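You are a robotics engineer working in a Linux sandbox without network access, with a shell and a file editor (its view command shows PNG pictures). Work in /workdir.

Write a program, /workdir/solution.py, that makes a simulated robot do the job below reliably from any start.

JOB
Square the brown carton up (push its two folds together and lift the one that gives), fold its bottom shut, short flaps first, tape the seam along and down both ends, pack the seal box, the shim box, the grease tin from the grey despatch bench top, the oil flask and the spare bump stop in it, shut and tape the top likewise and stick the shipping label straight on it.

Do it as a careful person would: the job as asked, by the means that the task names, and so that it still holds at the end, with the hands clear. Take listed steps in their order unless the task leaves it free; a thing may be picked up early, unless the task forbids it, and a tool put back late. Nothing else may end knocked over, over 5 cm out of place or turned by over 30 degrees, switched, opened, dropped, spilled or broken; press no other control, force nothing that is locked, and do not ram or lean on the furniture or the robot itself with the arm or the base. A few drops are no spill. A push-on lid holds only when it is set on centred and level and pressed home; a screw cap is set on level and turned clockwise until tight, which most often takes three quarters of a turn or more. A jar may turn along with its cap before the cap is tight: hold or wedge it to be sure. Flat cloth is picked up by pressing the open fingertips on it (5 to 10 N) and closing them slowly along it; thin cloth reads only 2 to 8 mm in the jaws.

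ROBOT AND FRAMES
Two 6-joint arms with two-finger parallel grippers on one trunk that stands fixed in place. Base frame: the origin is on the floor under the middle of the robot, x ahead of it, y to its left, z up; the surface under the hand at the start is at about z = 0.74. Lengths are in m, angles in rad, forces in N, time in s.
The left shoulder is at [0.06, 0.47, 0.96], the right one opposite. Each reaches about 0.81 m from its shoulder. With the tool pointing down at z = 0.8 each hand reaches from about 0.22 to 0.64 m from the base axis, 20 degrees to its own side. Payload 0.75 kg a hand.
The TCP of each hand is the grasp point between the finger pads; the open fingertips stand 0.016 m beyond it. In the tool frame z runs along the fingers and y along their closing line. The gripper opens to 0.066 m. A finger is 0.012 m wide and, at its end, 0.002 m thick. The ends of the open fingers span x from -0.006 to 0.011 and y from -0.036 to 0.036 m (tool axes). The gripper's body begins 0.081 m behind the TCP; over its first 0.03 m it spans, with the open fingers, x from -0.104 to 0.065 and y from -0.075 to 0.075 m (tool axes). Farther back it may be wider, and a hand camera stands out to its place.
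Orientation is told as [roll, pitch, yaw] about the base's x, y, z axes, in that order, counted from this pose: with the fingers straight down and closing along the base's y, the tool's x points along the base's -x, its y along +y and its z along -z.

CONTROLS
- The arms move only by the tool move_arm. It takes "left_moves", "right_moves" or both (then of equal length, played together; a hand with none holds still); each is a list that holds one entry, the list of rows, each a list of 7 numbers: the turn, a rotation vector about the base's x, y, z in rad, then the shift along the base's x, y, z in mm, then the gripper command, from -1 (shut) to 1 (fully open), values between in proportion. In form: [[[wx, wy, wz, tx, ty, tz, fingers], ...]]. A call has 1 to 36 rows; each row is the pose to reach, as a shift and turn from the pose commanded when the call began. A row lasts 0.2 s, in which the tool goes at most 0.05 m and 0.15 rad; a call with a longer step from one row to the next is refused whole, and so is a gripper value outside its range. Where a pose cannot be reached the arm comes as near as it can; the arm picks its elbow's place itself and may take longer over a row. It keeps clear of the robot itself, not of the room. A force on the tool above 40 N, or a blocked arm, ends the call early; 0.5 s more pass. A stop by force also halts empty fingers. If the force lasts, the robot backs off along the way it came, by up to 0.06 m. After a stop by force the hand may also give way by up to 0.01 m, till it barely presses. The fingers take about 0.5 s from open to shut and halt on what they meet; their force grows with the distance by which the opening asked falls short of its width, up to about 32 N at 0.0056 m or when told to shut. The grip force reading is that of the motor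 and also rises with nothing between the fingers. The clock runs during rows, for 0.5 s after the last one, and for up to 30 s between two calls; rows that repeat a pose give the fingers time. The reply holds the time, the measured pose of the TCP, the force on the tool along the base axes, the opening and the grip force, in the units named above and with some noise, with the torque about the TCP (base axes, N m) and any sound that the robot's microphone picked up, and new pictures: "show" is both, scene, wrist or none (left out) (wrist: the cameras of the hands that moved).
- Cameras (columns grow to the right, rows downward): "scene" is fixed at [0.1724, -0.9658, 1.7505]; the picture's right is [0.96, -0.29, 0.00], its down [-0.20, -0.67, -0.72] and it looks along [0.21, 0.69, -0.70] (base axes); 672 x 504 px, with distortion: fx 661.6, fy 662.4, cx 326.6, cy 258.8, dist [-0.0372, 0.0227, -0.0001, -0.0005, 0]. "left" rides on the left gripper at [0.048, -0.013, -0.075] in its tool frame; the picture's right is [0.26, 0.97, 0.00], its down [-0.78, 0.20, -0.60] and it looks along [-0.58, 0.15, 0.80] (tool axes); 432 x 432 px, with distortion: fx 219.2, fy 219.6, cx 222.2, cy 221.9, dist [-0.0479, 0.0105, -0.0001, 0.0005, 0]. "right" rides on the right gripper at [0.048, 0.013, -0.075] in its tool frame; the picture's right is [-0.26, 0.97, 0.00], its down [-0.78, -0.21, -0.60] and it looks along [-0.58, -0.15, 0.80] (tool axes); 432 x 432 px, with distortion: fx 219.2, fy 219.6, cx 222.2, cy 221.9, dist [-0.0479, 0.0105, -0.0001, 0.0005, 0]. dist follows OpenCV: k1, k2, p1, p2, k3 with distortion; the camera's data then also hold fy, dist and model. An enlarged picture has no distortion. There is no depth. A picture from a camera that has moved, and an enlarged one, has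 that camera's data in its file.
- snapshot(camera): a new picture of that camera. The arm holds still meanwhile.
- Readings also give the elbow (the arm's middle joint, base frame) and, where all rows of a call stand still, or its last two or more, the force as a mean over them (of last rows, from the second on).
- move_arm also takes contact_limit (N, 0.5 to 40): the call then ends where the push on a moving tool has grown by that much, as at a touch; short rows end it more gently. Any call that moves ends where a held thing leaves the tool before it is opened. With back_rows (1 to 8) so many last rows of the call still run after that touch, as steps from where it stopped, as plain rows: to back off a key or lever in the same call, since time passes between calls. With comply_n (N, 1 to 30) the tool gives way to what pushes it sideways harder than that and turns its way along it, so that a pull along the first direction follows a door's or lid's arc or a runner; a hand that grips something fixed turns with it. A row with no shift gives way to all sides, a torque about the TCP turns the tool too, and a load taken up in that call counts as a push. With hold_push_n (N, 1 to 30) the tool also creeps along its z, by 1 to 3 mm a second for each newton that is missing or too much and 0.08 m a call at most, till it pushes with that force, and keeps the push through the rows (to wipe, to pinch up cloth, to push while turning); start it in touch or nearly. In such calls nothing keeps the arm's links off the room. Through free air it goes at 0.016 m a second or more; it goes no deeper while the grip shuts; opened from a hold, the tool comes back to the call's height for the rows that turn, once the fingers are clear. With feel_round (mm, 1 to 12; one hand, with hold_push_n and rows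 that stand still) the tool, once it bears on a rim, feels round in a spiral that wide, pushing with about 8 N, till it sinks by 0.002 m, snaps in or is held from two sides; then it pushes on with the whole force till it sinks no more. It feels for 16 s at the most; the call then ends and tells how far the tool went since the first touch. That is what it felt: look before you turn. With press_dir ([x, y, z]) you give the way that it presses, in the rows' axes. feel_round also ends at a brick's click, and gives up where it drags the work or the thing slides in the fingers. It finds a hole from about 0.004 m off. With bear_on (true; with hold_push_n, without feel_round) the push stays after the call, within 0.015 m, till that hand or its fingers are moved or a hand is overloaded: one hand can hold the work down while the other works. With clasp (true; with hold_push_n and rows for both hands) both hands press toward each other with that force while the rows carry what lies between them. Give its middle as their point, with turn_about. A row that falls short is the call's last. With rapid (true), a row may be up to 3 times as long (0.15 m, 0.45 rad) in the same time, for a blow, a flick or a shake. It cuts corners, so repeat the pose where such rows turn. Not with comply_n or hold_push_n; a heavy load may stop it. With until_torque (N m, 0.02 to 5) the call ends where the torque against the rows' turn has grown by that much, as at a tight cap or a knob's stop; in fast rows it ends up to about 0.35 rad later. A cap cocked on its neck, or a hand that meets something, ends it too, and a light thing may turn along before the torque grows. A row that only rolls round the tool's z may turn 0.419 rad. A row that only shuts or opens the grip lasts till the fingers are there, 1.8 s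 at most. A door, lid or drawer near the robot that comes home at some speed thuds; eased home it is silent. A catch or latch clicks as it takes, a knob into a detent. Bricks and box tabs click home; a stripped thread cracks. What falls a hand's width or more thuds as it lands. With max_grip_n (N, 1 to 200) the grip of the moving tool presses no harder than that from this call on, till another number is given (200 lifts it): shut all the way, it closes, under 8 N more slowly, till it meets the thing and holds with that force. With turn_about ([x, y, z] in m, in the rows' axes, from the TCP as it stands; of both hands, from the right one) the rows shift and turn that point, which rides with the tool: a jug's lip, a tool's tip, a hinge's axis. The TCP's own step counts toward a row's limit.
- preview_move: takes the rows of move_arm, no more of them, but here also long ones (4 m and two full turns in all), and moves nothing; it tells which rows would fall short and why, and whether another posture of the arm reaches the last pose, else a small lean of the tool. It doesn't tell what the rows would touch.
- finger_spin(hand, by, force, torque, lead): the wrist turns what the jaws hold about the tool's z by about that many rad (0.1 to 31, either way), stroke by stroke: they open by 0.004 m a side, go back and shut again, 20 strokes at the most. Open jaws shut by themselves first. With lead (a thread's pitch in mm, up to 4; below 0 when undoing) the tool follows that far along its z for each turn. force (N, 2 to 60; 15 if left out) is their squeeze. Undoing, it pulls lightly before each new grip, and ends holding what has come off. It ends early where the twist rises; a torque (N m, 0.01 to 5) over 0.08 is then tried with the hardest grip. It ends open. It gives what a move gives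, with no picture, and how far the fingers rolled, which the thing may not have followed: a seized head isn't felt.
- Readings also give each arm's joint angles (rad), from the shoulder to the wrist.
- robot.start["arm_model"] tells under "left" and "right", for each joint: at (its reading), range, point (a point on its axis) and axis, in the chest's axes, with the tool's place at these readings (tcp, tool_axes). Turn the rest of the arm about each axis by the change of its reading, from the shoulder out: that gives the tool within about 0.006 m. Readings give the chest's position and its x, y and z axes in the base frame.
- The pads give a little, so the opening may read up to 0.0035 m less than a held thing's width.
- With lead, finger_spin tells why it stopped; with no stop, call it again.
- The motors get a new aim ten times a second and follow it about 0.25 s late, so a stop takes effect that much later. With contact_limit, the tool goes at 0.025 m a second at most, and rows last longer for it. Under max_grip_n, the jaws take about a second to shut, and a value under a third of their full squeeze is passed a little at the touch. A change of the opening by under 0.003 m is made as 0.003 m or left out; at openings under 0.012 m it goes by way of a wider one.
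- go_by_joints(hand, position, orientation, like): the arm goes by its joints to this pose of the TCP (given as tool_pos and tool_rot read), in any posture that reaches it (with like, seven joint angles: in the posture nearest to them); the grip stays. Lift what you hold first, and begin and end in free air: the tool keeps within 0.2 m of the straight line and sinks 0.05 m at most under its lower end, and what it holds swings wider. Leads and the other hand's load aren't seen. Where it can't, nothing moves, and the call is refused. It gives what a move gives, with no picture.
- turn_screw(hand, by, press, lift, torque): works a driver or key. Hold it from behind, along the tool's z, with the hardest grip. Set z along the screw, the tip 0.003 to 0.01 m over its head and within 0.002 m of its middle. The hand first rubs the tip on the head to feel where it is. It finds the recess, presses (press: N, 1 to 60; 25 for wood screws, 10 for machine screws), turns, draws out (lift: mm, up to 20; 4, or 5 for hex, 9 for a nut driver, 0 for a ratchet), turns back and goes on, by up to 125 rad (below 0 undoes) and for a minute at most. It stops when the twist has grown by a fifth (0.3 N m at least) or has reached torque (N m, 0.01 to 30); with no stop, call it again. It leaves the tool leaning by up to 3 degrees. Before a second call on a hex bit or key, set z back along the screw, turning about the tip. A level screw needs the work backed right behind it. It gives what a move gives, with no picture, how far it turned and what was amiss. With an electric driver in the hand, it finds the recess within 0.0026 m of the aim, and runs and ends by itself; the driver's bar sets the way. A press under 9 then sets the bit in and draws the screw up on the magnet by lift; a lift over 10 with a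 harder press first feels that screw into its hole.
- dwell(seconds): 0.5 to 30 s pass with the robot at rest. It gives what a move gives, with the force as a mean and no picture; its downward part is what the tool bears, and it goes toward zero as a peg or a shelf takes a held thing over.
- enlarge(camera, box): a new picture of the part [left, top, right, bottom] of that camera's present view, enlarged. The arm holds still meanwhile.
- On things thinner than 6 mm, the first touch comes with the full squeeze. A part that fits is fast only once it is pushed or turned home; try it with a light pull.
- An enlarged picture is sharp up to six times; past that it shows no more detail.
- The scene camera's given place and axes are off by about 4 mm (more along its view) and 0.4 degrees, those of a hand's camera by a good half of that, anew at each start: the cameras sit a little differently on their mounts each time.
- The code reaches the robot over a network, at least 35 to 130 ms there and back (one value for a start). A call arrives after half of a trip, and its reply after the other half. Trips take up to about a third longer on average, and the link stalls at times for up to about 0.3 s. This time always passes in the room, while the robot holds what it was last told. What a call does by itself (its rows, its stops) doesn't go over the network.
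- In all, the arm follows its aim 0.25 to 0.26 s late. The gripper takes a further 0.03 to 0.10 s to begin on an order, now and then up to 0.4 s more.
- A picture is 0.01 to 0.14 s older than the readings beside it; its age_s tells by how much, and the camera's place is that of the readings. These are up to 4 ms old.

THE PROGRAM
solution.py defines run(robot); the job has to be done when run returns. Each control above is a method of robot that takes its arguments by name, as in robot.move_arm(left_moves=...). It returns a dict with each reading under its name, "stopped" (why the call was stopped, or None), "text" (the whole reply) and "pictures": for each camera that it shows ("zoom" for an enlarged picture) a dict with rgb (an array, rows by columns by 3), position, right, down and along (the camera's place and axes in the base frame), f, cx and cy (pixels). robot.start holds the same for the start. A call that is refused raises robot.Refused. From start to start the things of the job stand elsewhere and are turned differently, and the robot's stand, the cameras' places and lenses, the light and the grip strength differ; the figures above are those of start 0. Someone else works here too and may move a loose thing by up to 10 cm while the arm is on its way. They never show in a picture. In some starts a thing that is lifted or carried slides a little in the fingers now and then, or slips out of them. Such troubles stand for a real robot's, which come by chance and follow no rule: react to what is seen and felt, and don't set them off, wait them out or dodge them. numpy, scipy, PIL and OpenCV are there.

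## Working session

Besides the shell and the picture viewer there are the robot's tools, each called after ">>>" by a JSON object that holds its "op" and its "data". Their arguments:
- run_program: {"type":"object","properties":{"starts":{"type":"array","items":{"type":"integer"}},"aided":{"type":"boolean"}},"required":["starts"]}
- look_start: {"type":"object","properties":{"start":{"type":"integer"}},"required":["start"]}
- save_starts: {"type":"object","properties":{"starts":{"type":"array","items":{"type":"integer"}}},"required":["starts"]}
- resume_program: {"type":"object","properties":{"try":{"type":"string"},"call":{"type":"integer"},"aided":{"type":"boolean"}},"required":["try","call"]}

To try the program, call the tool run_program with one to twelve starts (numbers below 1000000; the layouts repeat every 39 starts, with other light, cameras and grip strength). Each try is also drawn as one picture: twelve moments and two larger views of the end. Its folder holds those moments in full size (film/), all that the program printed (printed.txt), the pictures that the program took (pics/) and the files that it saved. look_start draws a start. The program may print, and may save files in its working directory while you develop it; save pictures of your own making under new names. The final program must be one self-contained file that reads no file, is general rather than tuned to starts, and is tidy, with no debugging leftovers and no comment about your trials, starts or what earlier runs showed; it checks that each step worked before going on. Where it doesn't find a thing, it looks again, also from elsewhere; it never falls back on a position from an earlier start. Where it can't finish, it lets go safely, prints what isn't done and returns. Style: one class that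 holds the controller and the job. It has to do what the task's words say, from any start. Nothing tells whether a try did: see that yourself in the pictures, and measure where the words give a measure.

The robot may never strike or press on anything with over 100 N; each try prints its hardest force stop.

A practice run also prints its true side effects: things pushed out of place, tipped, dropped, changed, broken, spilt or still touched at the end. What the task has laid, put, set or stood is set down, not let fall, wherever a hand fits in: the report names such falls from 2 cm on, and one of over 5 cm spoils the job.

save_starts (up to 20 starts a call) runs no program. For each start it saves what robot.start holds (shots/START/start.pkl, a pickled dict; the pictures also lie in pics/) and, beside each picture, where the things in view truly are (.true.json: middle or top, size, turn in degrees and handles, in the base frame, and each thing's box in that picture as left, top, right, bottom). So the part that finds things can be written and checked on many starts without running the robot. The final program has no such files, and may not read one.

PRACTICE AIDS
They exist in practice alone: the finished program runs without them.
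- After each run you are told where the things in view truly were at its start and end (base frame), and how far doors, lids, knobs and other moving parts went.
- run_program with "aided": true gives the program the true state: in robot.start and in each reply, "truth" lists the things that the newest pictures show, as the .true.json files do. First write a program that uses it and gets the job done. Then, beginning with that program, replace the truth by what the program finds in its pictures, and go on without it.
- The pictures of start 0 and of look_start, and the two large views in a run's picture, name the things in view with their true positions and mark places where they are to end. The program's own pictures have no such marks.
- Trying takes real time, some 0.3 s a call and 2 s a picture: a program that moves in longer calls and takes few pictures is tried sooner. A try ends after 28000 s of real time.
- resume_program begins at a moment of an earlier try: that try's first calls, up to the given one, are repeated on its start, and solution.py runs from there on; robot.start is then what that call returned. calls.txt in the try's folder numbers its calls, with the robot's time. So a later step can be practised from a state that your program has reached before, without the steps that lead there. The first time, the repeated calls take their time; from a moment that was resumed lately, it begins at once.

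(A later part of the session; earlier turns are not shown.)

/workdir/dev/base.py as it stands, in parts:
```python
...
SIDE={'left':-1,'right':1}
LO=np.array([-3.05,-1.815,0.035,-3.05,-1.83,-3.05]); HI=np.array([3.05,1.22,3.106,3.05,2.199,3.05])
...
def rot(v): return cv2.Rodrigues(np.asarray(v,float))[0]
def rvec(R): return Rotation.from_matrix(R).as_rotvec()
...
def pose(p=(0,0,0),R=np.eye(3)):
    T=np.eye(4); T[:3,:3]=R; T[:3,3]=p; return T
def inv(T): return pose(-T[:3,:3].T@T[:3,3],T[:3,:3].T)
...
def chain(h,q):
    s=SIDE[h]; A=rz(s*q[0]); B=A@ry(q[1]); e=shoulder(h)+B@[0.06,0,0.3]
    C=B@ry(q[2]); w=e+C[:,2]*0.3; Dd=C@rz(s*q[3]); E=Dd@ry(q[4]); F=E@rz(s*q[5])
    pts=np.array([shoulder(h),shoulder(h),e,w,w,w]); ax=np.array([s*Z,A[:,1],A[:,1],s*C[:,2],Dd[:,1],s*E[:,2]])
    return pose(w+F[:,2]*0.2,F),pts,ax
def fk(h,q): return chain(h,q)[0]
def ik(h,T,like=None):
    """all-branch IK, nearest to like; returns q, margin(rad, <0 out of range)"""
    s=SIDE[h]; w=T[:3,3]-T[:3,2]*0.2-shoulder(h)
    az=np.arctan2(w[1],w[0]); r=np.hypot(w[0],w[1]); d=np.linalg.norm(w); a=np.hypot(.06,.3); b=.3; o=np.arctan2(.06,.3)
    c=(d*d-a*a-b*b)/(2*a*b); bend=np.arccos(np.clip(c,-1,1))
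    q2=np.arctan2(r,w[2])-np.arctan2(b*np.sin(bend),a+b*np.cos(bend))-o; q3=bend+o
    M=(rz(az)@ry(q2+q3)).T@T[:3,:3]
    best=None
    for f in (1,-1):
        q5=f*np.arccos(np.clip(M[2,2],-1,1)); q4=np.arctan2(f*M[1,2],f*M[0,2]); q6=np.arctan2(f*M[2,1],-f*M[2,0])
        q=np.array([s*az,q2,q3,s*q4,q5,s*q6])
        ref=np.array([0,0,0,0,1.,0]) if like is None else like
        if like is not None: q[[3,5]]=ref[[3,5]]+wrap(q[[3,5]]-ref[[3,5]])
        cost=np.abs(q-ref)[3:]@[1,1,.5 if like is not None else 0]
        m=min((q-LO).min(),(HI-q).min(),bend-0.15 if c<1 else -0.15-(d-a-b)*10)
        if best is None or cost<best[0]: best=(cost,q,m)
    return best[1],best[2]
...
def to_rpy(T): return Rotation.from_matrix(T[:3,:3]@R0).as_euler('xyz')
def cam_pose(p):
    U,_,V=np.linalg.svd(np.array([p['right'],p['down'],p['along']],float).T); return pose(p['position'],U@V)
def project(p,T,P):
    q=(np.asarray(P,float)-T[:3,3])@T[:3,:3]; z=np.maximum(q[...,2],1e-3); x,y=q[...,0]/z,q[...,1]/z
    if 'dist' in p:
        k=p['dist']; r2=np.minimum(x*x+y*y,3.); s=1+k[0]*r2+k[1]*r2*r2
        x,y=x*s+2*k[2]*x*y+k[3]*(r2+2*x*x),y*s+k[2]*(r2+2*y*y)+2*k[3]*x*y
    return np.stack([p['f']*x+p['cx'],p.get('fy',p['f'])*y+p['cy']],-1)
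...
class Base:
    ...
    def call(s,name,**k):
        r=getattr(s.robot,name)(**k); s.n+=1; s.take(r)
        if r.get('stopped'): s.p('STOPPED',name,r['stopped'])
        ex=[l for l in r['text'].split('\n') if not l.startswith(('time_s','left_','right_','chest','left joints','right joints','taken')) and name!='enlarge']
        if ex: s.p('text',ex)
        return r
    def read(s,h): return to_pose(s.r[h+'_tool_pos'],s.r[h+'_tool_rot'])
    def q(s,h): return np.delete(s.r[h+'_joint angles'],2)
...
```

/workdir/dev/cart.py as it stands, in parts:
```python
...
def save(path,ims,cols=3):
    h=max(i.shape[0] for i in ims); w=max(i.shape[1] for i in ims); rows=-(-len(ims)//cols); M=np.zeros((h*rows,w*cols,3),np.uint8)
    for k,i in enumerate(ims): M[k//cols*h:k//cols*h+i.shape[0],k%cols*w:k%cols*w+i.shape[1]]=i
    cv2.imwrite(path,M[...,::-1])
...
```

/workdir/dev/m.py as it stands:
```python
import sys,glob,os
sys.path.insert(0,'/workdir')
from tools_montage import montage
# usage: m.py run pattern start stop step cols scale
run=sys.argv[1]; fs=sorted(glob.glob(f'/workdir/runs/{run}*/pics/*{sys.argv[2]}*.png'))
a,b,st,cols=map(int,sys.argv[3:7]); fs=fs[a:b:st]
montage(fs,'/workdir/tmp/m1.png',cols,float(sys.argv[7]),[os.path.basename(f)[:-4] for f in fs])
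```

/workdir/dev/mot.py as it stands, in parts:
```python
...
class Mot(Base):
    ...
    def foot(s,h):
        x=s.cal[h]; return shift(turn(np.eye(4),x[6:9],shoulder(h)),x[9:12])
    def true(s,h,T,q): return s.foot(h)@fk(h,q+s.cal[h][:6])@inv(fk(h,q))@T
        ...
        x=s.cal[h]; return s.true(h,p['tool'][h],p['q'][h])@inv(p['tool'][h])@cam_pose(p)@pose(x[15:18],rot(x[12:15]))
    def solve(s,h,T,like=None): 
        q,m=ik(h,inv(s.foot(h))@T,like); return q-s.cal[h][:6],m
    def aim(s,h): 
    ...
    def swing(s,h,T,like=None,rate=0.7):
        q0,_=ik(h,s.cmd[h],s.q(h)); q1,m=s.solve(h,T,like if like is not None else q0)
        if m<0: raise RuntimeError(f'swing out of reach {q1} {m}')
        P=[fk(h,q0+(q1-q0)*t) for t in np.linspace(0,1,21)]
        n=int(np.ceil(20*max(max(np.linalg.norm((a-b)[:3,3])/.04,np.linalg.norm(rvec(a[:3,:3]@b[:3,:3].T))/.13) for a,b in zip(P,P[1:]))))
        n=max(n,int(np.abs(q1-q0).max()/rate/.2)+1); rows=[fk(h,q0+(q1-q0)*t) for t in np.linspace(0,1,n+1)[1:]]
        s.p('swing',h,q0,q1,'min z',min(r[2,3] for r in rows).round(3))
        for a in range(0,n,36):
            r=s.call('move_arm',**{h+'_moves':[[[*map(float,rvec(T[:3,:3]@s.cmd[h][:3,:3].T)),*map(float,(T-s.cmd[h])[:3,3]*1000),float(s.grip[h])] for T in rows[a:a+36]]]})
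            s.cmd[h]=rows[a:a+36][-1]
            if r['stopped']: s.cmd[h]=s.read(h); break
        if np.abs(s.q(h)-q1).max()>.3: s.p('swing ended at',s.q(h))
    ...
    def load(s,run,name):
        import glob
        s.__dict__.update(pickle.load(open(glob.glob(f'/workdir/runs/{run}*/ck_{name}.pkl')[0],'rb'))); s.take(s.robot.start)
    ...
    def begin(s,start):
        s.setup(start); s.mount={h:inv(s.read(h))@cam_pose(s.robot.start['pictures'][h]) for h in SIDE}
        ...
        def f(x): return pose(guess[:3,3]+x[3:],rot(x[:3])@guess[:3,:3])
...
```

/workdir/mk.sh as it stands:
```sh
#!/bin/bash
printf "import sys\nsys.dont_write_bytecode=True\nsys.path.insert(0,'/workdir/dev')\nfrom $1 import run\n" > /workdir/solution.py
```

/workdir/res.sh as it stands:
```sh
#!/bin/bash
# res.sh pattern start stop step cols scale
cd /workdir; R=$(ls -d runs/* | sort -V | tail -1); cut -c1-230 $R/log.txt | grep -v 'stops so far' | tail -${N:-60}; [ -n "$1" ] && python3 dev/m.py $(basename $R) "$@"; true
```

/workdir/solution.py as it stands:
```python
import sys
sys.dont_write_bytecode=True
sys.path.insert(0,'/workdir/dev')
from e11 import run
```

>>> {"op": "resume_program", "data": {"try": "017_start21", "call": 30, "aided": true}}

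```text
start 21: the program crashed; ended at 28 s after 0 calls; force stops 0; side effects: w carton right is still touched; picture: runs/019_start21/film.png
truly, at the start (base frame, m): brown carton middle [0.37, -0.065, 0.742], turned -90.0 degrees; seal box middle [0.255, 0.235, 0.756], turned -87.0 degrees; brown carton inside top [0.325, -0.065, 0.828], turned -90.0 degrees; shim box middle [0.565, 0.08, 0.751], turned 93.0 degrees; grease tin middle [0.33, 0.135, 0.753], turned -80.0 degrees; oil flask middle [0.34, 0.243, 0.755], turned -93.0 degrees; spare bump stop middle [0.433, 0.264, 0.76], turned -16.0 degrees; shipping label middle [0.525, 0.195, 0.815], turned -90.0 degrees; brown carton left wall middle [0.37, -0.03, 0.749], turned to 2.0 degrees (shut 90.0, open 0.0); brown carton left bottom flap middle [0.28, -0.03, 0.749], turned to 0.0 degrees (shut 90.0, open 0.0); brown carton front bottom flap middle [0.276, -0.065, 0.742], turned to 0.0 degrees (shut 90.0, open 0.0); brown carton left top flap middle [0.46, -0.03, 0.749], turned to 0.0 degrees (shut 90.0, open 0.0); brown carton front top flap middle [0.464, -0.065, 0.742], turned to 0.0 degrees (shut 90.0, open 0.0); brown carton back wall middle [0.37, -0.235, 0.752], turned to 178.0 degrees (shut 90.0, open 0.0); brown carton back bottom flap middle [0.276, -0.235, 0.752], turned to 0.0 degrees (shut 90.0, open 0.0); brown carton back top flap middle [0.464, -0.235, 0.752], turned to 0.0 degrees (shut 90.0, open 0.0)
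truly, at the end (base frame, m): seal box middle [0.255, 0.235, 0.756], turned -87.0 degrees; shim box middle [0.565, 0.08, 0.751], turned 93.0 degrees; oil flask middle [0.34, 0.243, 0.755], turned -93.0 degrees; spare bump stop middle [0.433, 0.264, 0.76], turned -16.0 degrees; shipping label middle [0.525, 0.195, 0.815], turned -90.0 degrees; brown carton right wall middle [0.377, -0.175, 0.829], turned to 87.0 degrees (shut 90.0, open 0.0); brown carton right top flap middle [0.467, -0.177, 0.828], turned to -0.0 degrees (shut 90.0, open 0.0); brown carton right bottom flap middle [0.287, -0.174, 0.828], turned to -0.0 degrees (shut 90.0, open 0.0); brown carton back wall middle [0.379, -0.058, 0.915], turned to 93.0 degrees (shut 90.0, open 0.0); brown carton back top flap middle [0.472, -0.059, 0.915], turned to -0.0 degrees (shut 90.0, open 0.0); brown carton back bottom flap middle [0.285, -0.056, 0.915], turned to -0.0 degrees (shut 90.0, open 0.0); brown carton left bottom flap middle [0.291, 0.07, 0.829], turned to -0.0 degrees (shut 90.0, open 0.0); brown carton left wall middle [0.381, 0.069, 0.829], turned to 87.0 degrees (shut 90.0, open 0.0); brown carton front bottom flap middle [0.285, -0.047, 0.742], turned to 0.0 degrees (shut 90.0, open 0.0); brown carton left top flap middle [0.471, 0.067, 0.829], turned to -0.0 degrees (shut 90.0, open 0.0); label feeder middle [0.551, 0.195, 0.777], turned -90.0 degrees
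truly, parts that move: brown carton left wall turns from 90 (shut) to 0 (open) degrees: 2 at the start, 2 to 87 on the way, 87 at the end; brown carton left bottom flap turns from 90 (shut) to 0 (open) degrees: 0 at the start, 0 to 0 on the way, -0 at the end; brown carton front bottom flap turns from 90 (shut) to 0 (open) degrees: 0 at the start, 0 to 0 on the way, 0 at the end; brown carton left top flap turns from 90 (shut) to 0 (open) degrees: 0 at the start, 0 to 0 on the way, -0 at the end; brown carton front top flap turns from 90 (shut) to 0 (open) degrees: 0 at the start, 0 to 0 on the way, 0 at the end; brown carton back wall turns from 90 (shut) to 0 (open) degrees: 178 at the start, 93 to 178 on the way, 93 at the end; brown carton back bottom flap turns from 90 (shut) to 0 (open) degrees: 0 at the start, 0 to 0 on the way, -0 at the end; brown carton back top flap turns from 90 (shut) to 0 (open) degrees: 0 at the start, 0 to 0 on the way, -0 at the end
Traceback (most recent call last):
  File "/workdir/dev/e11.py", line 7, in run
    s.swing('left',top(th,.05)); s.move(left=top(th,-.008),v=.05,hold=1); s.st()
    ~~~~~~~^^^^^^^^^^^^^^^^^^^^
  File "/workdir/dev/mot.py", line 43, in swing
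    if m<0: raise RuntimeError(f'swing out of reach {q1} {m}')
            ^^^^^^^^^^^^^^^^^^^^^^^^^^^^^^^^^^^^^^^^^^^^^^^^^^
RuntimeError: swing out of reach [ 0.894  0.307  1.503  0.221  0.818 -3.937] -0.891556920625022
```

```bash
cd /workdir && ./res.sh scene 0 13 1 4 0.45 | grep -v CK
```

```text
Traceback (most recent call last):
  File "/workdir/dev/m.py", line 7, in <module>
    montage(fs,'/workdir/tmp/m1.png',cols,float(sys.argv[7]),[os.path.basename(f)[:-4] for f in fs])
    ~~~~~~~^^^^^^^^^^^^^^^^^^^^^^^^^^^^^^^^^^^^^^^^^^^^^^^^^^^^^^^^^^^^^^^^^^^^^^^^^^^^^^^^^^^^^^^^^
  File "/workdir/tools_montage.py", line 5, in montage
    w=max(i.width for i in ims); h=max(i.height for i in ims)
ValueError: max() iterable argument is empty
```

```bash
cd /workdir && python3 - <<'E'
s=open('dev/base.py').read()
s=s.replace('def ik(h,T,like=None):','def ik(h,T,like=None,free=False):')
s=s.replace("if like is not None: q[[3,5]]=","if like is not None and not free: q[[3,5]]=")
s=s.replace("        if best is None or cost<best[0]","        if free: cost+=10*max(0,0.3-min((q-LO)[3:].min(),(HI-q)[3:].min()))\n        if best is None or cost<best[0]")
open('dev/base.py','w').write(s)
s=open('dev/mot.py').read()
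s=s.replace("def solve(s,h,T,like=None): \n        q,m=ik(h,inv(s.foot(h))@T,like)","def solve(s,h,T,like=None,free=False): \n        q,m=ik(h,inv(s.foot(h))@T,like,free)")
s=s.replace("s.solve(h,T,like if like is not None else q0)","s.solve(h,T,like if like is not None else q0,True)")
open('dev/mot.py','w').write(s)
E
cat > dev/dry.py <<'E'
"""dry run: python3 dry.py eN [run ck | start]  - kinematics only"""
import sys,glob,importlib; sys.dont_write_bytecode=True
from mot import *
class Fake:
    class Refused(Exception): pass
    def __init__(s,r,truth=()):
        s.start=r; s.r={k:v for k,v in r.items() if k!='pictures'}; s.truth=list(truth); s.pic=pickle.load(open('/workdir/shots/21/start.pkl','rb'))['pictures']
        s.q={h:np.delete(r[h+'_joint angles'],2) for h in SIDE}; s.cmd={h:fk(h,s.q[h]) for h in SIDE}
    def out(s,**k):
        for h in SIDE:
            T=fk(h,s.q[h]); s.r[h+'_tool_pos']=T[:3,3]; s.r[h+'_tool_rot']=to_rpy(T); s.r[h+'_joint angles']=np.insert(s.q[h],2,0)
        return dict(s.r,stopped=None,text='taken',truth=s.truth,**k)
    def move_arm(s,**k):
        for h in SIDE:
            if h+'_moves' in k:
                rows=np.array(k[h+'_moves'][0]); assert len(rows)<=36; T0=s.cmd[h]; P=T0
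                for r in rows:
                    T=pose(T0[:3,3]+r[3:6]/1e3,rot(r[:3])@T0[:3,:3]); q,m=ik(h,T,s.q[h])
                    if m<0 or np.abs(q-s.q[h]).max()>.7: print('DRY',h,'margin',round(m,2),q,T[:3,3])
                    if np.linalg.norm((T-P)[:3,3])>.05 or np.linalg.norm(rvec(T[:3,:3]@P[:3,:3].T))>.15: print('DRY step too long')
                    s.q[h]=q; P=T
                s.cmd[h]=T; s.r['time_s']=round(s.r['time_s']+(len(rows)*.2+.6)/sum(x.endswith('moves') for x in k),1)
        return s.out()
    def dwell(s,seconds): return s.out()
    def snapshot(s,camera): return s.out(pictures={camera:s.pic[camera]})
    def enlarge(s,camera,box): return s.out(pictures={'zoom':s.pic[camera]})
if __name__=='__main__':
    os.chdir('/workdir/tmp')
    if len(sys.argv)>3:
        d=pickle.load(open(glob.glob(f'/workdir/runs/{sys.argv[2]}*/ck_{sys.argv[3]}.pkl')[0],'rb')); f=Fake(d['r'],d['truth'].values()); f.cmd=dict(d['cmd'])
    else: f=Fake(pickle.load(open(f'/workdir/shots/{sys.argv[2]}/start.pkl','rb')))
    importlib.import_module(sys.argv[1]).run(f); print('dry ok',f.r['time_s'])
E
cd dev; python3 dry.py e11 017 held
```

```text
CK held 35
CK b110 52
CK b130 55
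CK b150 58
dry ok 67.5
```

>>> {"op": "resume_program", "data": {"try": "017_start21", "call": 30, "aided": true}}

```text
start 21: the program ran to its end; ended at 78 s after 34 calls; force stops 0; side effects: none; picture: runs/020_start21/film.png
truly, at the start (base frame, m): brown carton middle [0.37, -0.065, 0.742], turned -90.0 degrees; seal box middle [0.255, 0.235, 0.756], turned -87.0 degrees; brown carton inside top [0.325, -0.065, 0.828], turned -90.0 degrees; shim box middle [0.565, 0.08, 0.751], turned 93.0 degrees; grease tin middle [0.33, 0.135, 0.753], turned -80.0 degrees; oil flask middle [0.34, 0.243, 0.755], turned -93.0 degrees; spare bump stop middle [0.433, 0.264, 0.76], turned -16.0 degrees; shipping label middle [0.525, 0.195, 0.815], turned -90.0 degrees; brown carton left wall middle [0.37, -0.03, 0.749], turned to 2.0 degrees (shut 90.0, open 0.0); brown carton left bottom flap middle [0.28, -0.03, 0.749], turned to 0.0 degrees (shut 90.0, open 0.0); brown carton front bottom flap middle [0.276, -0.065, 0.742], turned to 0.0 degrees (shut 90.0, open 0.0); brown carton left top flap middle [0.46, -0.03, 0.749], turned to 0.0 degrees (shut 90.0, open 0.0); brown carton front top flap middle [0.464, -0.065, 0.742], turned to 0.0 degrees (shut 90.0, open 0.0); brown carton back wall middle [0.37, -0.235, 0.752], turned to 178.0 degrees (shut 90.0, open 0.0); brown carton back bottom flap middle [0.276, -0.235, 0.752], turned to 0.0 degrees (shut 90.0, open 0.0); brown carton back top flap middle [0.464, -0.235, 0.752], turned to 0.0 degrees (shut 90.0, open 0.0)
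truly, at the end (base frame, m): brown carton middle [0.356, -0.104, 0.742], turned -100.0 degrees; seal box middle [0.255, 0.235, 0.756], turned -87.0 degrees; brown carton inside top [0.313, -0.096, 0.828], turned -100.0 degrees; shim box middle [0.565, 0.08, 0.751], turned 93.0 degrees; grease tin middle [0.334, 0.147, 0.753], turned -83.0 degrees; oil flask middle [0.34, 0.243, 0.755], turned -93.0 degrees; spare bump stop middle [0.433, 0.264, 0.76], turned -16.0 degrees; shipping label middle [0.525, 0.195, 0.815], turned -90.0 degrees; brown carton left wall middle [0.375, -0.004, 0.827], turned to 76.4 degrees (shut 90.0, open 0.0); brown carton left bottom flap middle [0.287, 0.014, 0.827], turned to -1.4 degrees (shut 90.0, open 0.0); brown carton left top flap middle [0.463, -0.021, 0.827], turned to 1.2 degrees (shut 90.0, open 0.0); brown carton back wall middle [0.349, -0.143, 0.911], turned to 103.6 degrees (shut 90.0, open 0.0); brown carton back bottom flap middle [0.26, -0.127, 0.895], turned to 20.8 degrees (shut 90.0, open 0.0); brown carton back top flap middle [0.442, -0.16, 0.911], turned to -0.9 degrees (shut 90.0, open 0.0); brown carton right wall middle [0.331, -0.243, 0.826], turned to 76.4 degrees (shut 90.0, open 0.0); brown carton right bottom flap middle [0.242, -0.229, 0.825], turned to -2.6 degrees (shut 90.0, open 0.0)
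truly, parts that move: brown carton left wall turns from 90 (shut) to 0 (open) degrees: 2 at the start, 2 to 123.9 on the way, 76.4 at the end; brown carton left bottom flap turns from 90 (shut) to 0 (open) degrees: 0 at the start, -6.1 to 0 on the way, -1.4 at the end; brown carton front bottom flap turns from 90 (shut) to 0 (open) degrees: 0 at the start, 0 to 3.8 on the way, 0.7 at the end; brown carton left top flap turns from 90 (shut) to 0 (open) degrees: 0 at the start, 0 to 12.1 on the way, 1.2 at the end; brown carton front top flap turns from 90 (shut) to 0 (open) degrees: 0 at the start, 0 to 1.2 on the way, 1.2 at the end; brown carton back wall turns from 90 (shut) to 0 (open) degrees: 178 at the start, 56.1 to 178 on the way, 103.6 at the end; brown carton back bottom flap turns from 90 (shut) to 0 (open) degrees: 0 at the start, 0 to 57 on the way, 20.8 at the end; brown carton back top flap turns from 90 (shut) to 0 (open) degrees: 0 at the start, -1.2 to 0 on the way, -0.9 at the end
CK held 35
CK b110 52
CK b130 55
CK b150 58
```

```bash
cd /workdir && ./res.sh scene 0 13 1 4 0.45 | grep -v CK
```

```text
[30 27.5] swing left [ 0.459 -0.176  2.125  0.926  0.926 -1.545] [0.894 0.307 1.503 0.221 0.818 2.347] min z 0.986
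[32 35.6] L [0.376 0.029 0.937] e[-0. -2. 15.] F[-2.2, 5.8, 22.3] o0.0661 R [ 0.385 -0.199  0.923] e[ 2. -2.  9.] F[-5.8, -11.9, 21.6] o0.0661
[33 37.4] L [0.376 0.025 0.937] e[-1. -5. 15.] F[0.0, -0.6, 14.2] o0.0655 R [ 0.38  -0.279  1.051] e[ -2.  -2. -13.] F[0.5, 0.9, -5.1] o0.0661
[34 37.4] held CNone yNone tNone th L84 R84 B96 b[0 -0 -0 -0] t[nan -0 -0 -0]
[35 38.6] swing right [ 0.136 -0.114  1.905  0.874  1.285 -1.591] [ 1.097 -0.038  2.027 -0.32   0.734  1.245] min z 0.963
[37 45.1] R [ 0.285 -0.121  0.892] e[-3.  3. -1.] F[-5.0, -3.7, 7.9] o0.0000
[38 45.1] flap55 CNone yNone tNone th L84 R84 B96 b[0 -3 48 -0] t[0 -0 -0 -0]
[40 46.8] released C[0.38, -0.048, 0.742] y-91.0 t0 th L84 R84 B96 b[0 -2 22 -0] t[nan -0 -0 -0]
[41 49.0] R [ 0.318 -0.122  0.88 ] e[-5.  3.  0.] F[-3.8, -1.3, 9.3] o0.0000
[42 49.0] flap100 CNone yNone tNone th L84 R84 B96 b[0 -4 57 -0] t[nan -0 -0 -0]
[44 51.2] released C[0.4, -0.038, 0.743] y-81.0 t1 th L84 R84 B96 b[2 -2 27 -0] t[nan -0 -0 -0]
[45 53.7] R [ 0.338 -0.121  0.885] e[-10.   3.  -6.] F[-8.2, -6.6, 5.8] o0.0000
[46 53.7] flap135 CNone yNone tNone th L84 R84 B96 b[2 -3 46 -0] t[nan -0 -0 3]
[48 56.1] released C[0.419, -0.022, 0.745] y-70.0 t4 th L83 R83 B97 b[4 -4 27 -0] t[nan -0 -0 3]
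[50 59.9] L [0.375 0.084 0.934] e[ -1. -14.  22.] F[2.5, -4.7, 25.6] o0.0658
[51 59.9] bent C[0.419, -0.022, 0.742] y-70.0 t0 th L101 R101 B79 b[1 -1 27 -3] t[nan -0 -0 12]
[53 62.7] L [0.378 0.15  0.882] e[ 2.  0. -0.] F[1.6, -1.1, 4.5] o0.0658
[54 62.7] bent C[0.378, -0.076, 0.786] y-91.0 t21 th L124 R124 B56 b[1 -1 14 -6] t[nan nan -1 3]
[56 65.4] L [0.374 0.187 0.836] e[-3. -0. -1.] F[2.8, -1.2, 4.3] o0.0661
[57 65.4] bent C[0.331, -0.079, 0.824] y-103.0 t43 th L103 R103 B77 b[1 -1 17 -2] t[1 0 -1 1]
[59 69.1] L [0.374 0.13  0.897] e[ -3.   5. -13.] F[-0.5, 0.6, -4.6] o0.0661
[60 69.1] up120 C[0.356, -0.104, 0.742] y-100.0 t0 th L76 R76 B104 b[nan -3 21 -1] t[nan nan nan 1]
[61 72.2] L [0.375 0.015 0.94 ] e[ -1.   5. -10.] F[-6.6, 8.4, -2.0] o0.0661
[62 72.2] up80 C[0.356, -0.104, 0.742] y-100.0 t0 th L76 R76 B104 b[nan -3 21 -1] t[nan nan -1 1]
[64 77.8] later C[0.356, -0.104, 0.742] y-100.0 t0 th L76 R76 B104 b[nan -3 21 -1] t[nan nan -1 1]
```

```bash
cd /workdir
cat > tmp/lay.py <<'E'
import sys; sys.path.insert(0,'/workdir/dev')
from cart import *
def layout(k):
    T={}
    for c in('scene','left','right'):
        d=json.load(open(f'/workdir/shots/{k}/pics/000_{c}.true.json'))
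        for t in d['things']+d.get('others',[]): T[t['name']]=t
    return T
if __name__=='__main__':
    d=json.load(open('/workdir/shots/3/pics/000_scene.true.json')); print(d.keys(), [t['name'] for k in d if isinstance(d[k],list) for t in d[k] if isinstance(t,dict)])
    import collections; print(collections.Counter(n for k in range(39) for n in layout(k)))
E
python3 tmp/lay.py
```

```text
dict_keys(['time_s', 'things']) ['brown carton', 'seal box', 'brown carton inside', 'shim box', 'grease tin', 'oil flask', 'spare bump stop', 'shipping label', 'brown carton back wall', 'brown carton back top flap', 'brown carton right wall', 'brown carton back bottom flap', 'brown carton right top flap', 'brown carton left wall', 'brown carton front top flap', 'brown carton right bottom flap']
Counter({'seal box': 39, 'brown carton inside': 39, 'shim box': 39, 'grease tin': 39, 'oil flask': 39, 'spare bump stop': 39, 'shipping label': 39, 'brown carton back wall': 39, 'brown carton back bottom flap': 38, 'brown carton': 36, 'brown carton left wall': 36, 'brown carton left bottom flap': 34, 'brown carton left top flap': 34, 'brown carton front top flap': 34, 'brown carton front bottom flap': 33, 'brown carton back top flap': 23, 'label feeder': 16, 'brown carton right bottom flap': 12, 'brown carton right wall': 9, 'brown carton right top flap': 5, 'red tape gun': 1, 'leaflet': 1})
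```

```bash
cd /workdir && cat > tmp/lay2.py <<'E'
from lay import *
def carton(k):
    T=layout(k)
    if 'brown carton' in T: t=T['brown carton']; return pose([*t['centre'][:2],.7435],rz(D(t['yaw'])))
    t=T['brown carton inside']; R=rz(D(t['yaw'])); return pose(np.r_[t['top'][:2],.7435]+R[:,1]*.045,R)
ITEMS=('seal box','shim box','grease tin','oil flask','spare bump stop')
if __name__=='__main__':
    S=330; W,H=int(1.3*S),int(.72*S); ims=[]
    uv=lambda P:np.round(np.c_[(.5-np.asarray(P)[:,1])*S,(.8-np.asarray(P)[:,0])*S]).astype(np.int32)
    for k in range(39):
        p=pickle.load(open(f'/workdir/shots/{k}/start.pkl','rb'))['pictures']['scene']; T=cam_pose(p)
        j,i=np.meshgrid(np.arange(W),np.arange(H)); P=np.stack([.8-i/S,.5-j/S,0*i+.745],-1); u=project(p,T,P).astype(np.float32)
        im=cv2.remap(p['rgb'],u[...,0],u[...,1],cv2.INTER_LINEAR); L=layout(k); C=carton(k)
        cv2.polylines(im,[uv(app(C,[[-.12,-.136,0],[.29,-.136,0],[.29,.136,0],[-.12,.136,0]]))],True,(0,255,0))
        for n in ITEMS+('shipping label',):
            t=L[n]; a,b=np.array(t['size'][:2])/2; cv2.polylines(im,[uv(app(pose(t['centre'],rz(D(t['yaw']))),[[-a,-b,0],[a,-b,0],[a,b,0],[-a,b,0]]))],True,(255,0,255))
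        cv2.line(im,*map(tuple,uv([[.1,0],[.8,0]])),(0,255,255)); cv2.line(im,*map(tuple,uv([[.4,.5],[.4,-.8]])),(0,255,255)); cv2.putText(im,str(k),(5,20),0,.7,(255,255,0),2); ims.append(im)
        if k<39: print(k,C[:2,3],round(np.degrees(np.arctan2(C[1,0],C[0,0]))),'| items in carton frame X',np.array([app(inv(C),L[n]['centre'])[0] for n in ITEMS]).max().round(2),'miny',min(L[n]['centre'][1] for n in ITEMS),'maxx',max(L[n]['centre'][0] for n in ITEMS),'label',L['shipping label']['centre'][:2],L['shipping label']['yaw'])
    save('/workdir/tmp/m1.png',ims[:20],4); save('/workdir/tmp/m2.png',ims[20:],4)
E
cd tmp && python3 lay2.py
```

```text
0 [ 0.384 -0.157] -57 | items in carton frame X -0.15 miny 0.075 maxx 0.587 label [0.638, 0.106] -61.0
1 [ 0.47  -0.115] -90 | items in carton frame X -0.19 miny 0.072 maxx 0.54 label [0.625, 0.145] -90.0
2 [ 0.467 -0.152] -82 | items in carton frame X -0.15 miny -0.027 maxx 0.492 label [0.616, 0.122] -86.0
3 [ 0.413 -0.203] -71 | items in carton frame X -0.08 miny -0.059 maxx 0.582 label [0.671, 0.111] -110.0
4 [ 0.411 -0.306] -100 | items in carton frame X -0.18 miny -0.108 maxx 0.441 label [0.525, -0.005] -90.0
5 [ 0.41  -0.235] -113 | items in carton frame X -0.15 miny -0.007 maxx 0.417 label [0.537, 0.042] -81.0
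6 [ 0.425 -0.242] -76 | items in carton frame X -0.24 miny -0.02 maxx 0.417 label [0.592, 0.048] -69.0
7 [ 0.444 -0.126] -92 | items in carton frame X 0.06 miny -0.174 maxx 0.383 label [0.516, 0.103] -103.0
8 [ 0.314 -0.144] -96 | items in carton frame X -0.16 miny -0.004 maxx 0.488 label [0.591, 0.041] -102.0
9 [ 0.347 -0.178] -63 | items in carton frame X -0.04 miny -0.026 maxx 0.555 label [0.514, 0.166] -99.0
10 [ 0.333 -0.234] -80 | items in carton frame X -0.09 miny -0.109 maxx 0.538 label [0.474, 0.017] -75.0
11 [ 0.329 -0.11 ] -73 | items in carton frame X -0.08 miny 0.031 maxx 0.532 label [0.51, 0.211] -84.0
12 [ 0.393 -0.043] -109 | items in carton frame X -0.11 miny 0.133 maxx 0.443 label [0.554, 0.245] -72.0
13 [ 0.381 -0.17 ] -85 | items in carton frame X -0.18 miny -0.003 maxx 0.423 label [0.525, 0.125] -79.0
14 [ 0.365 -0.228] -84 | items in carton frame X -0.21 miny -0.008 maxx 0.483 label [0.568, 0.084] -90.0
15 [ 0.358 -0.016] -106 | items in carton frame X -0.17 miny 0.127 maxx 0.507 label [0.562, 0.248] -102.0
16 [ 0.288 -0.232] -72 | items in carton frame X -0.07 miny -0.049 maxx 0.611 label [0.556, 0.074] -74.0
17 [ 0.422 -0.196] -73 | items in carton frame X -0.2 miny 0.013 maxx 0.452 label [0.538, 0.075] -84.0
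18 [ 0.37  -0.165] -90 | items in carton frame X -0.14 miny -0.022 maxx 0.528 label [0.525, 0.095] -90.0
19 [ 0.42  -0.104] -68 | items in carton frame X -0.06 miny 0.022 maxx 0.583 label [0.607, 0.144] -100.0
20 [ 0.377 -0.222] -64 | items in carton frame X 0.01 miny -0.145 maxx 0.553 label [0.603, 0.06] -99.0
21 [ 0.37  -0.065] -90 | items in carton frame X -0.15 miny 0.08 maxx 0.565 label [0.525, 0.195] -90.0
22 [ 0.433 -0.148] -77 | items in carton frame X -0.2 miny 0.017 maxx 0.434 label [0.565, 0.151] -106.0
23 [ 0.392 -0.134] -65 | items in carton frame X -0.14 miny 0.022 maxx 0.486 label [0.626, 0.085] -66.0
24 [ 0.435 -0.145] -73 | items in carton frame X -0.19 miny 0.048 maxx 0.649 label [0.69, 0.153] -92.0
25 [ 0.524 -0.167] -84 | items in carton frame X -0.17 miny 0.007 maxx 0.558 label [0.674, 0.161] -79.0
26 [ 0.346 -0.19 ] -77 | items in carton frame X -0.12 miny -0.027 maxx 0.504 label [0.593, 0.047] -84.0
27 [ 0.347 -0.138] -96 | items in carton frame X -0.2 miny 0.068 maxx 0.46 label [0.568, 0.152] -73.0
28 [ 0.42  -0.115] -90 | items in carton frame X -0.15 miny 0.037 maxx 0.511 label [0.575, 0.145] -90.0
29 [ 0.447 -0.183] -104 | items in carton frame X -0.09 miny -0.031 maxx 0.416 label [0.525, 0.095] -90.0
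30 [ 0.433 -0.139] -102 | items in carton frame X -0.17 miny 0.042 maxx 0.487 label [0.575, 0.145] -90.0
31 [ 0.337 -0.04 ] -69 | items in carton frame X -0.2 miny 0.176 maxx 0.429 label [0.586, 0.221] -87.0
32 [ 0.451 -0.206] -79 | items in carton frame X -0.19 miny -0.011 maxx 0.513 label [0.626, 0.095] -86.0
33 [ 0.373 -0.206] -110 | items in carton frame X -0.18 miny -0.01 maxx 0.497 label [0.589, 0.066] -82.0
34 [ 0.39 -0.21] -93 | items in carton frame X -0.2 miny -0.004 maxx 0.459 label [0.575, 0.095] -90.0
35 [ 0.488 -0.204] -105 | items in carton frame X -0.17 miny 0.012 maxx 0.492 label [0.613, 0.124] -102.0
36 [ 0.42  -0.065] -90 | items in carton frame X -0.16 miny 0.095 maxx 0.56 label [0.575, 0.195] -90.0
37 [ 0.428 -0.161] -87 | items in carton frame X -0.17 miny 0.002 maxx 0.431 label [0.537, 0.076] -107.0
38 [ 0.384 -0.132] -67 | items in carton frame X -0.15 miny 0.077 maxx 0.509 label [0.622, 0.087] -54.0
```

View /workdir/tmp/m1.png

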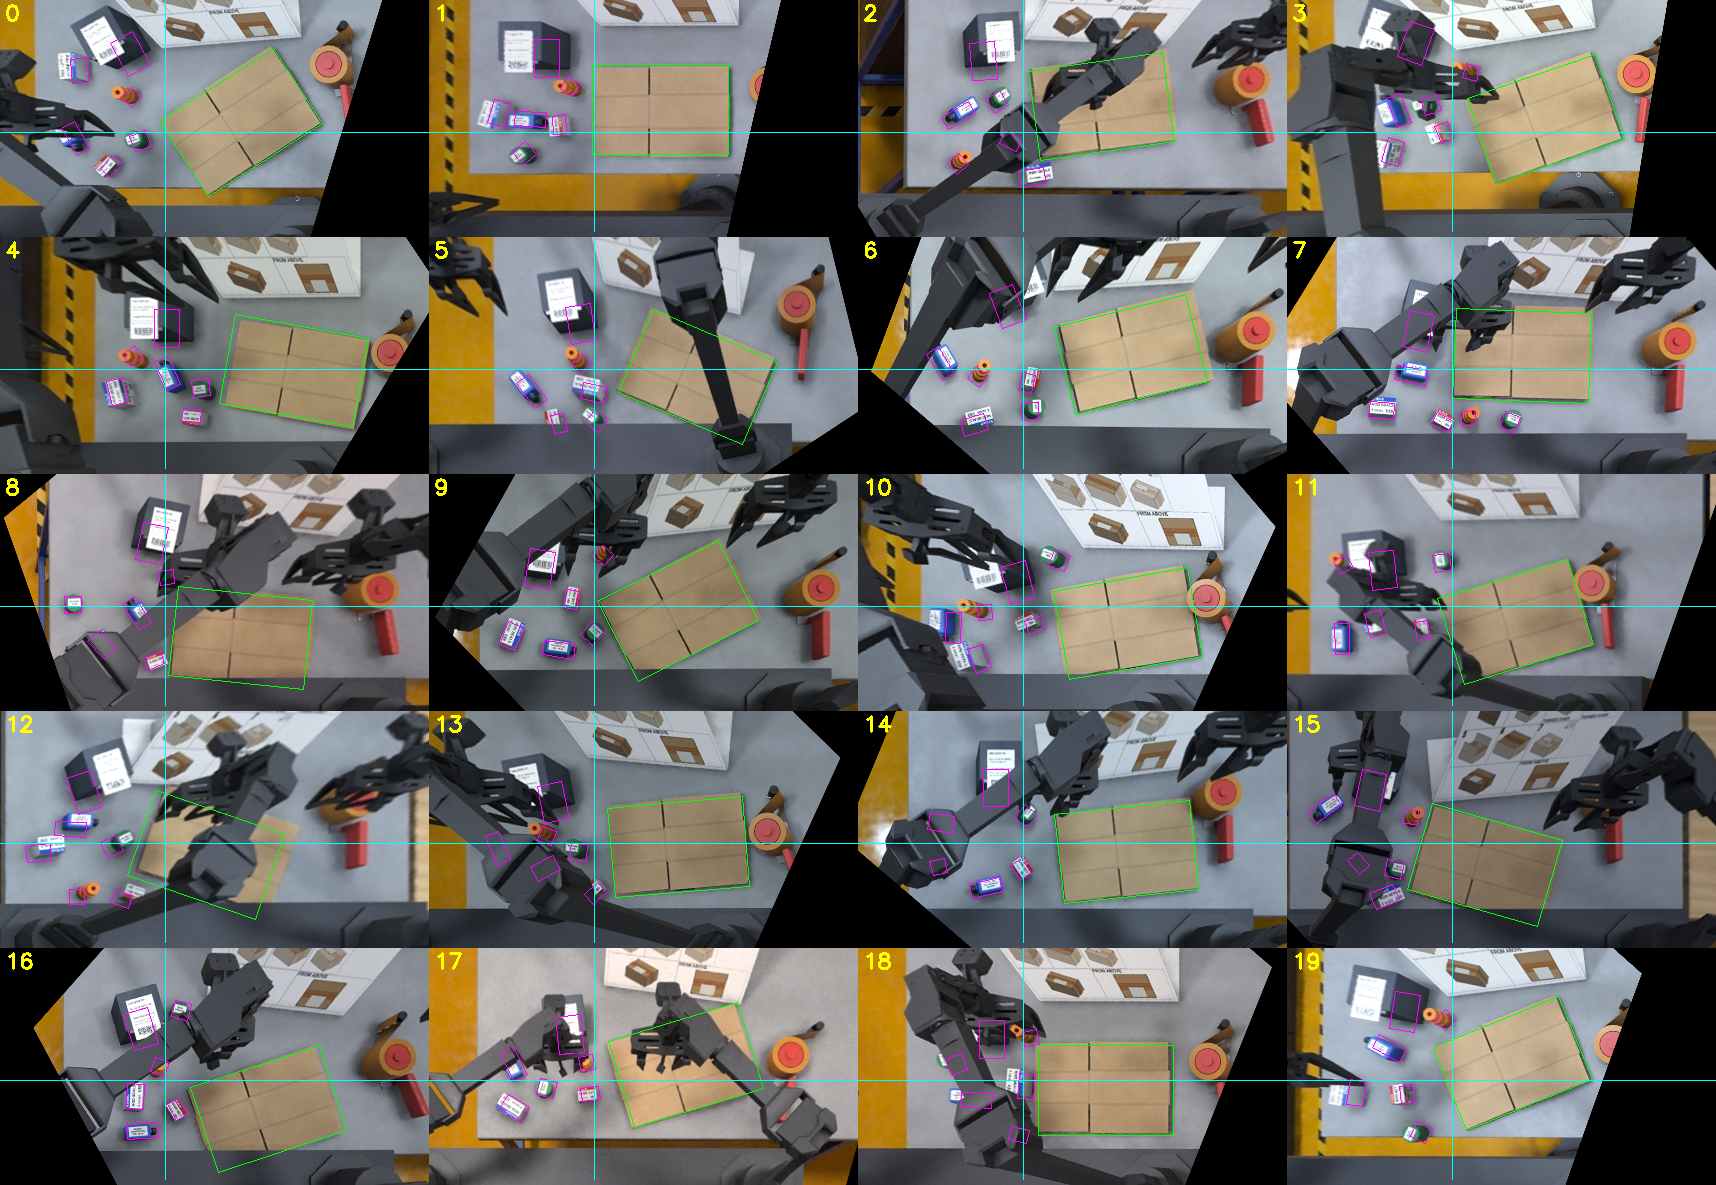

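```bash
cd /workdir
cat > dev/e12.py <<'E'
from mot import *
def run(robot):
    s=Mot(robot); s.begin(21); s.cal={h:np.zeros(18) for h in SIDE}; rng=np.random.default_rng(1); data=[]
    q={h:s.q(h) for h in SIDE}
    for n in range(70):
        new={}
        for h in SIDE:
            while True:
                amp=rng.choice([.03,.1,.4]); c=q[h]+rng.uniform(-1,1,6)*amp*[1,1,1,2,1.5,2]; T,P,_=chain(h,c); p=T[:3,3]; w=P[3]
                if .88<p[2]<1.2 and .22<p[0]<.52 and .1<-SIDE[h]*p[1]<.6 and w[2]>.9 and -SIDE[h]*w[1]>.12 and w[0]<.55 and .35<c[4]<1.9 and abs(c[3])<1.6 and abs(c[5])<2.6 and .55<c[2]<2.6: break
            new[h]=c
        m=int(max(np.abs(new[h]-q[h]).max() for h in SIDE)/.06)+2; m=min(m,34); kw={}
        for h in SIDE:
            rows=[fk(h,q[h]+(new[h]-q[h])*t) for t in np.linspace(0,1,m+1)[1:]]
            kw[h+'_moves']=[[[*map(float,rvec(T[:3,:3]@s.cmd[h][:3,:3].T)),*map(float,(T-s.cmd[h])[:3,3]*1000),1.] for T in rows]]
        try: r=s.call('move_arm',**kw)
        except robot.Refused as e: s.p(e); continue
        for h in SIDE: s.cmd[h]=fk(h,new[h])
        d={h:(q[h],new[h],s.q(h),s.read(h),s.r[h+'_force']) for h in SIDE}
        if n%5==0: s.call('dwell',seconds=1); d['late']={h:s.q(h) for h in SIDE}
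        data.append(d); q=new
        if r['stopped']: break
    pickle.dump(data,open('sag.pkl','wb'))
E
./mk.sh e12; cd dev; python3 dry.py e12 21 | tail -3
```

```text
dry ok 120.8
```

>>> {"op": "run_program", "data": {"starts": [21,4], "aided": true}}

```text
start 21: the program ran to its end; ended at 142 s after 84 calls; force stops 0; side effects: none; picture: runs/021_start21/film.png
truly, at the start (base frame, m): brown carton middle [0.37, -0.065, 0.742], turned -90.0 degrees; seal box middle [0.255, 0.235, 0.756], turned -87.0 degrees; brown carton inside top [0.325, -0.065, 0.828], turned -90.0 degrees; shim box middle [0.565, 0.08, 0.751], turned 93.0 degrees; grease tin middle [0.33, 0.135, 0.753], turned -80.0 degrees; oil flask middle [0.34, 0.243, 0.755], turned -93.0 degrees; spare bump stop middle [0.433, 0.264, 0.76], turned -16.0 degrees; shipping label middle [0.525, 0.195, 0.815], turned -90.0 degrees; brown carton left wall middle [0.37, -0.03, 0.749], turned to 2.0 degrees (shut 90.0, open 0.0); brown carton left bottom flap middle [0.28, -0.03, 0.749], turned to 0.0 degrees (shut 90.0, open 0.0); brown carton front bottom flap middle [0.276, -0.065, 0.742], turned to 0.0 degrees (shut 90.0, open 0.0); brown carton left top flap middle [0.46, -0.03, 0.749], turned to 0.0 degrees (shut 90.0, open 0.0); brown carton front top flap middle [0.464, -0.065, 0.742], turned to 0.0 degrees (shut 90.0, open 0.0); brown carton back wall middle [0.37, -0.235, 0.752], turned to 178.0 degrees (shut 90.0, open 0.0); brown carton back bottom flap middle [0.276, -0.235, 0.752], turned to 0.0 degrees (shut 90.0, open 0.0); brown carton back top flap middle [0.464, -0.235, 0.752], turned to 0.0 degrees (shut 90.0, open 0.0)
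truly, at the end (base frame, m): brown carton middle [0.37, -0.065, 0.742], turned -90.0 degrees; seal box middle [0.255, 0.235, 0.756], turned -87.0 degrees; brown carton inside top [0.325, -0.065, 0.828], turned -90.0 degrees; shim box middle [0.565, 0.08, 0.751], turned 93.0 degrees; grease tin middle [0.33, 0.135, 0.753], turned -80.0 degrees; oil flask middle [0.34, 0.243, 0.755], turned -93.0 degrees; spare bump stop middle [0.433, 0.264, 0.76], turned -16.0 degrees; shipping label middle [0.525, 0.195, 0.815], turned -90.0 degrees; label feeder middle [0.551, 0.195, 0.777], turned -90.0 degrees; brown carton back wall middle [0.37, -0.235, 0.752], turned to 178.0 degrees (shut 90.0, open 0.0); brown carton right wall middle [0.37, -0.27, 0.745], turned to 2.0 degrees (shut 90.0, open 0.0)
truly, parts that move: brown carton left wall turns from 90 (shut) to 0 (open) degrees: 2 at the start, 2 to 2 on the way, 2 at the end; brown carton left bottom flap turns from 90 (shut) to 0 (open) degrees: 0 at the start, 0 to 0 on the way, 0 at the end; brown carton front bottom flap turns from 90 (shut) to 0 (open) degrees: 0 at the start, 0 to 0 on the way, 0 at the end; brown carton left top flap turns from 90 (shut) to 0 (open) degrees: 0 at the start, 0 to 0 on the way, 0 at the end; brown carton front top flap turns from 90 (shut) to 0 (open) degrees: 0 at the start, 0 to 0 on the way, 0 at the end; brown carton back wall turns from 90 (shut) to 0 (open) degrees: 178 at the start, 178 to 178 on the way, 178 at the end; brown carton back bottom flap turns from 90 (shut) to 0 (open) degrees: 0 at the start, 0 to 0 on the way, 0 at the end; brown carton back top flap turns from 90 (shut) to 0 (open) degrees: 0 at the start, 0 to 0 on the way, 0 at the end

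start 4: the program ran to its end; ended at 133 s after 84 calls; force stops 0; side effects: none; picture: runs/021_start4/film.png
truly, at the start (base frame, m): brown carton middle [0.411, -0.306, 0.742], turned -100.0 degrees; seal box middle [0.334, 0.146, 0.756], turned 15.0 degrees; brown carton inside top [0.367, -0.298, 0.828], turned -100.0 degrees; shim box middle [0.26, -0.079, 0.751], turned 85.0 degrees; grease tin middle [0.344, -0.108, 0.753], turned -83.0 degrees; oil flask middle [0.389, -0.007, 0.755], turned 24.0 degrees; spare bump stop middle [0.441, 0.099, 0.76], turned 37.0 degrees; shipping label middle [0.525, -0.005, 0.815], turned -90.0 degrees; label feeder middle [0.551, -0.005, 0.777], turned -90.0 degrees; brown carton back wall middle [0.38, -0.473, 0.752], turned to 178.0 degrees (shut 90.0, open 0.0); brown carton back bottom flap middle [0.288, -0.457, 0.752], turned to 0.0 degrees (shut 90.0, open 0.0); brown carton back top flap middle [0.473, -0.49, 0.752], turned to 0.0 degrees (shut 90.0, open 0.0); brown carton right wall middle [0.374, -0.508, 0.745], turned to 2.0 degrees (shut 90.0, open 0.0); brown carton left bottom flap middle [0.329, -0.256, 0.749], turned to 0.0 degrees (shut 90.0, open 0.0); brown carton right bottom flap middle [0.286, -0.492, 0.745], turned to -0.0 degrees (shut 90.0, open 0.0); brown carton right top flap middle [0.463, -0.524, 0.745], turned to -0.0 degrees (shut 90.0, open 0.0)
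truly, at the end (base frame, m): brown carton middle [0.411, -0.306, 0.742], turned -100.0 degrees; seal box middle [0.334, 0.146, 0.756], turned 15.0 degrees; brown carton inside top [0.367, -0.298, 0.828], turned -100.0 degrees; shim box middle [0.26, -0.079, 0.751], turned 85.0 degrees; grease tin middle [0.344, -0.108, 0.753], turned -83.0 degrees; oil flask middle [0.389, -0.007, 0.755], turned 24.0 degrees; spare bump stop middle [0.441, 0.099, 0.76], turned 37.0 degrees; shipping label middle [0.525, -0.005, 0.815], turned -90.0 degrees; brown carton back bottom flap middle [0.288, -0.457, 0.752], turned to 0.0 degrees (shut 90.0, open 0.0); brown carton right bottom flap middle [0.286, -0.492, 0.745], turned to -0.0 degrees (shut 90.0, open 0.0); brown carton back wall middle [0.38, -0.473, 0.752], turned to 178.0 degrees (shut 90.0, open 0.0); brown carton right wall middle [0.374, -0.508, 0.745], turned to 2.0 degrees (shut 90.0, open 0.0); brown carton front bottom flap middle [0.318, -0.289, 0.742], turned to 0.0 degrees (shut 90.0, open 0.0); brown carton left bottom flap middle [0.329, -0.256, 0.749], turned to 0.0 degrees (shut 90.0, open 0.0); label feeder middle [0.551, -0.005, 0.777], turned -90.0 degrees
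truly, parts that move: brown carton back wall turns from 90 (shut) to 0 (open) degrees: 178 at the start, 178 to 178 on the way, 178 at the end; brown carton back bottom flap turns from 90 (shut) to 0 (open) degrees: 0 at the start, 0 to 0 on the way, 0 at the end; brown carton back top flap turns from 90 (shut) to 0 (open) degrees: 0 at the start, 0 to 0 on the way, 0 at the end; brown carton right wall turns from 90 (shut) to 0 (open) degrees: 2 at the start, 2 to 2 on the way, 2 at the end; brown carton left bottom flap turns from 90 (shut) to 0 (open) degrees: 0 at the start, 0 to 0 on the way, 0 at the end; brown carton right bottom flap turns from 90 (shut) to 0 (open) degrees: -0 at the start, -0 to -0 on the way, -0 at the end; brown carton right top flap turns from 90 (shut) to 0 (open) degrees: -0 at the start, -0 to -0 on the way, -0 at the end; brown carton front bottom flap turns from 90 (shut) to 0 (open) degrees: 0 at the start, 0 to 0 on the way, 0 at the end
```

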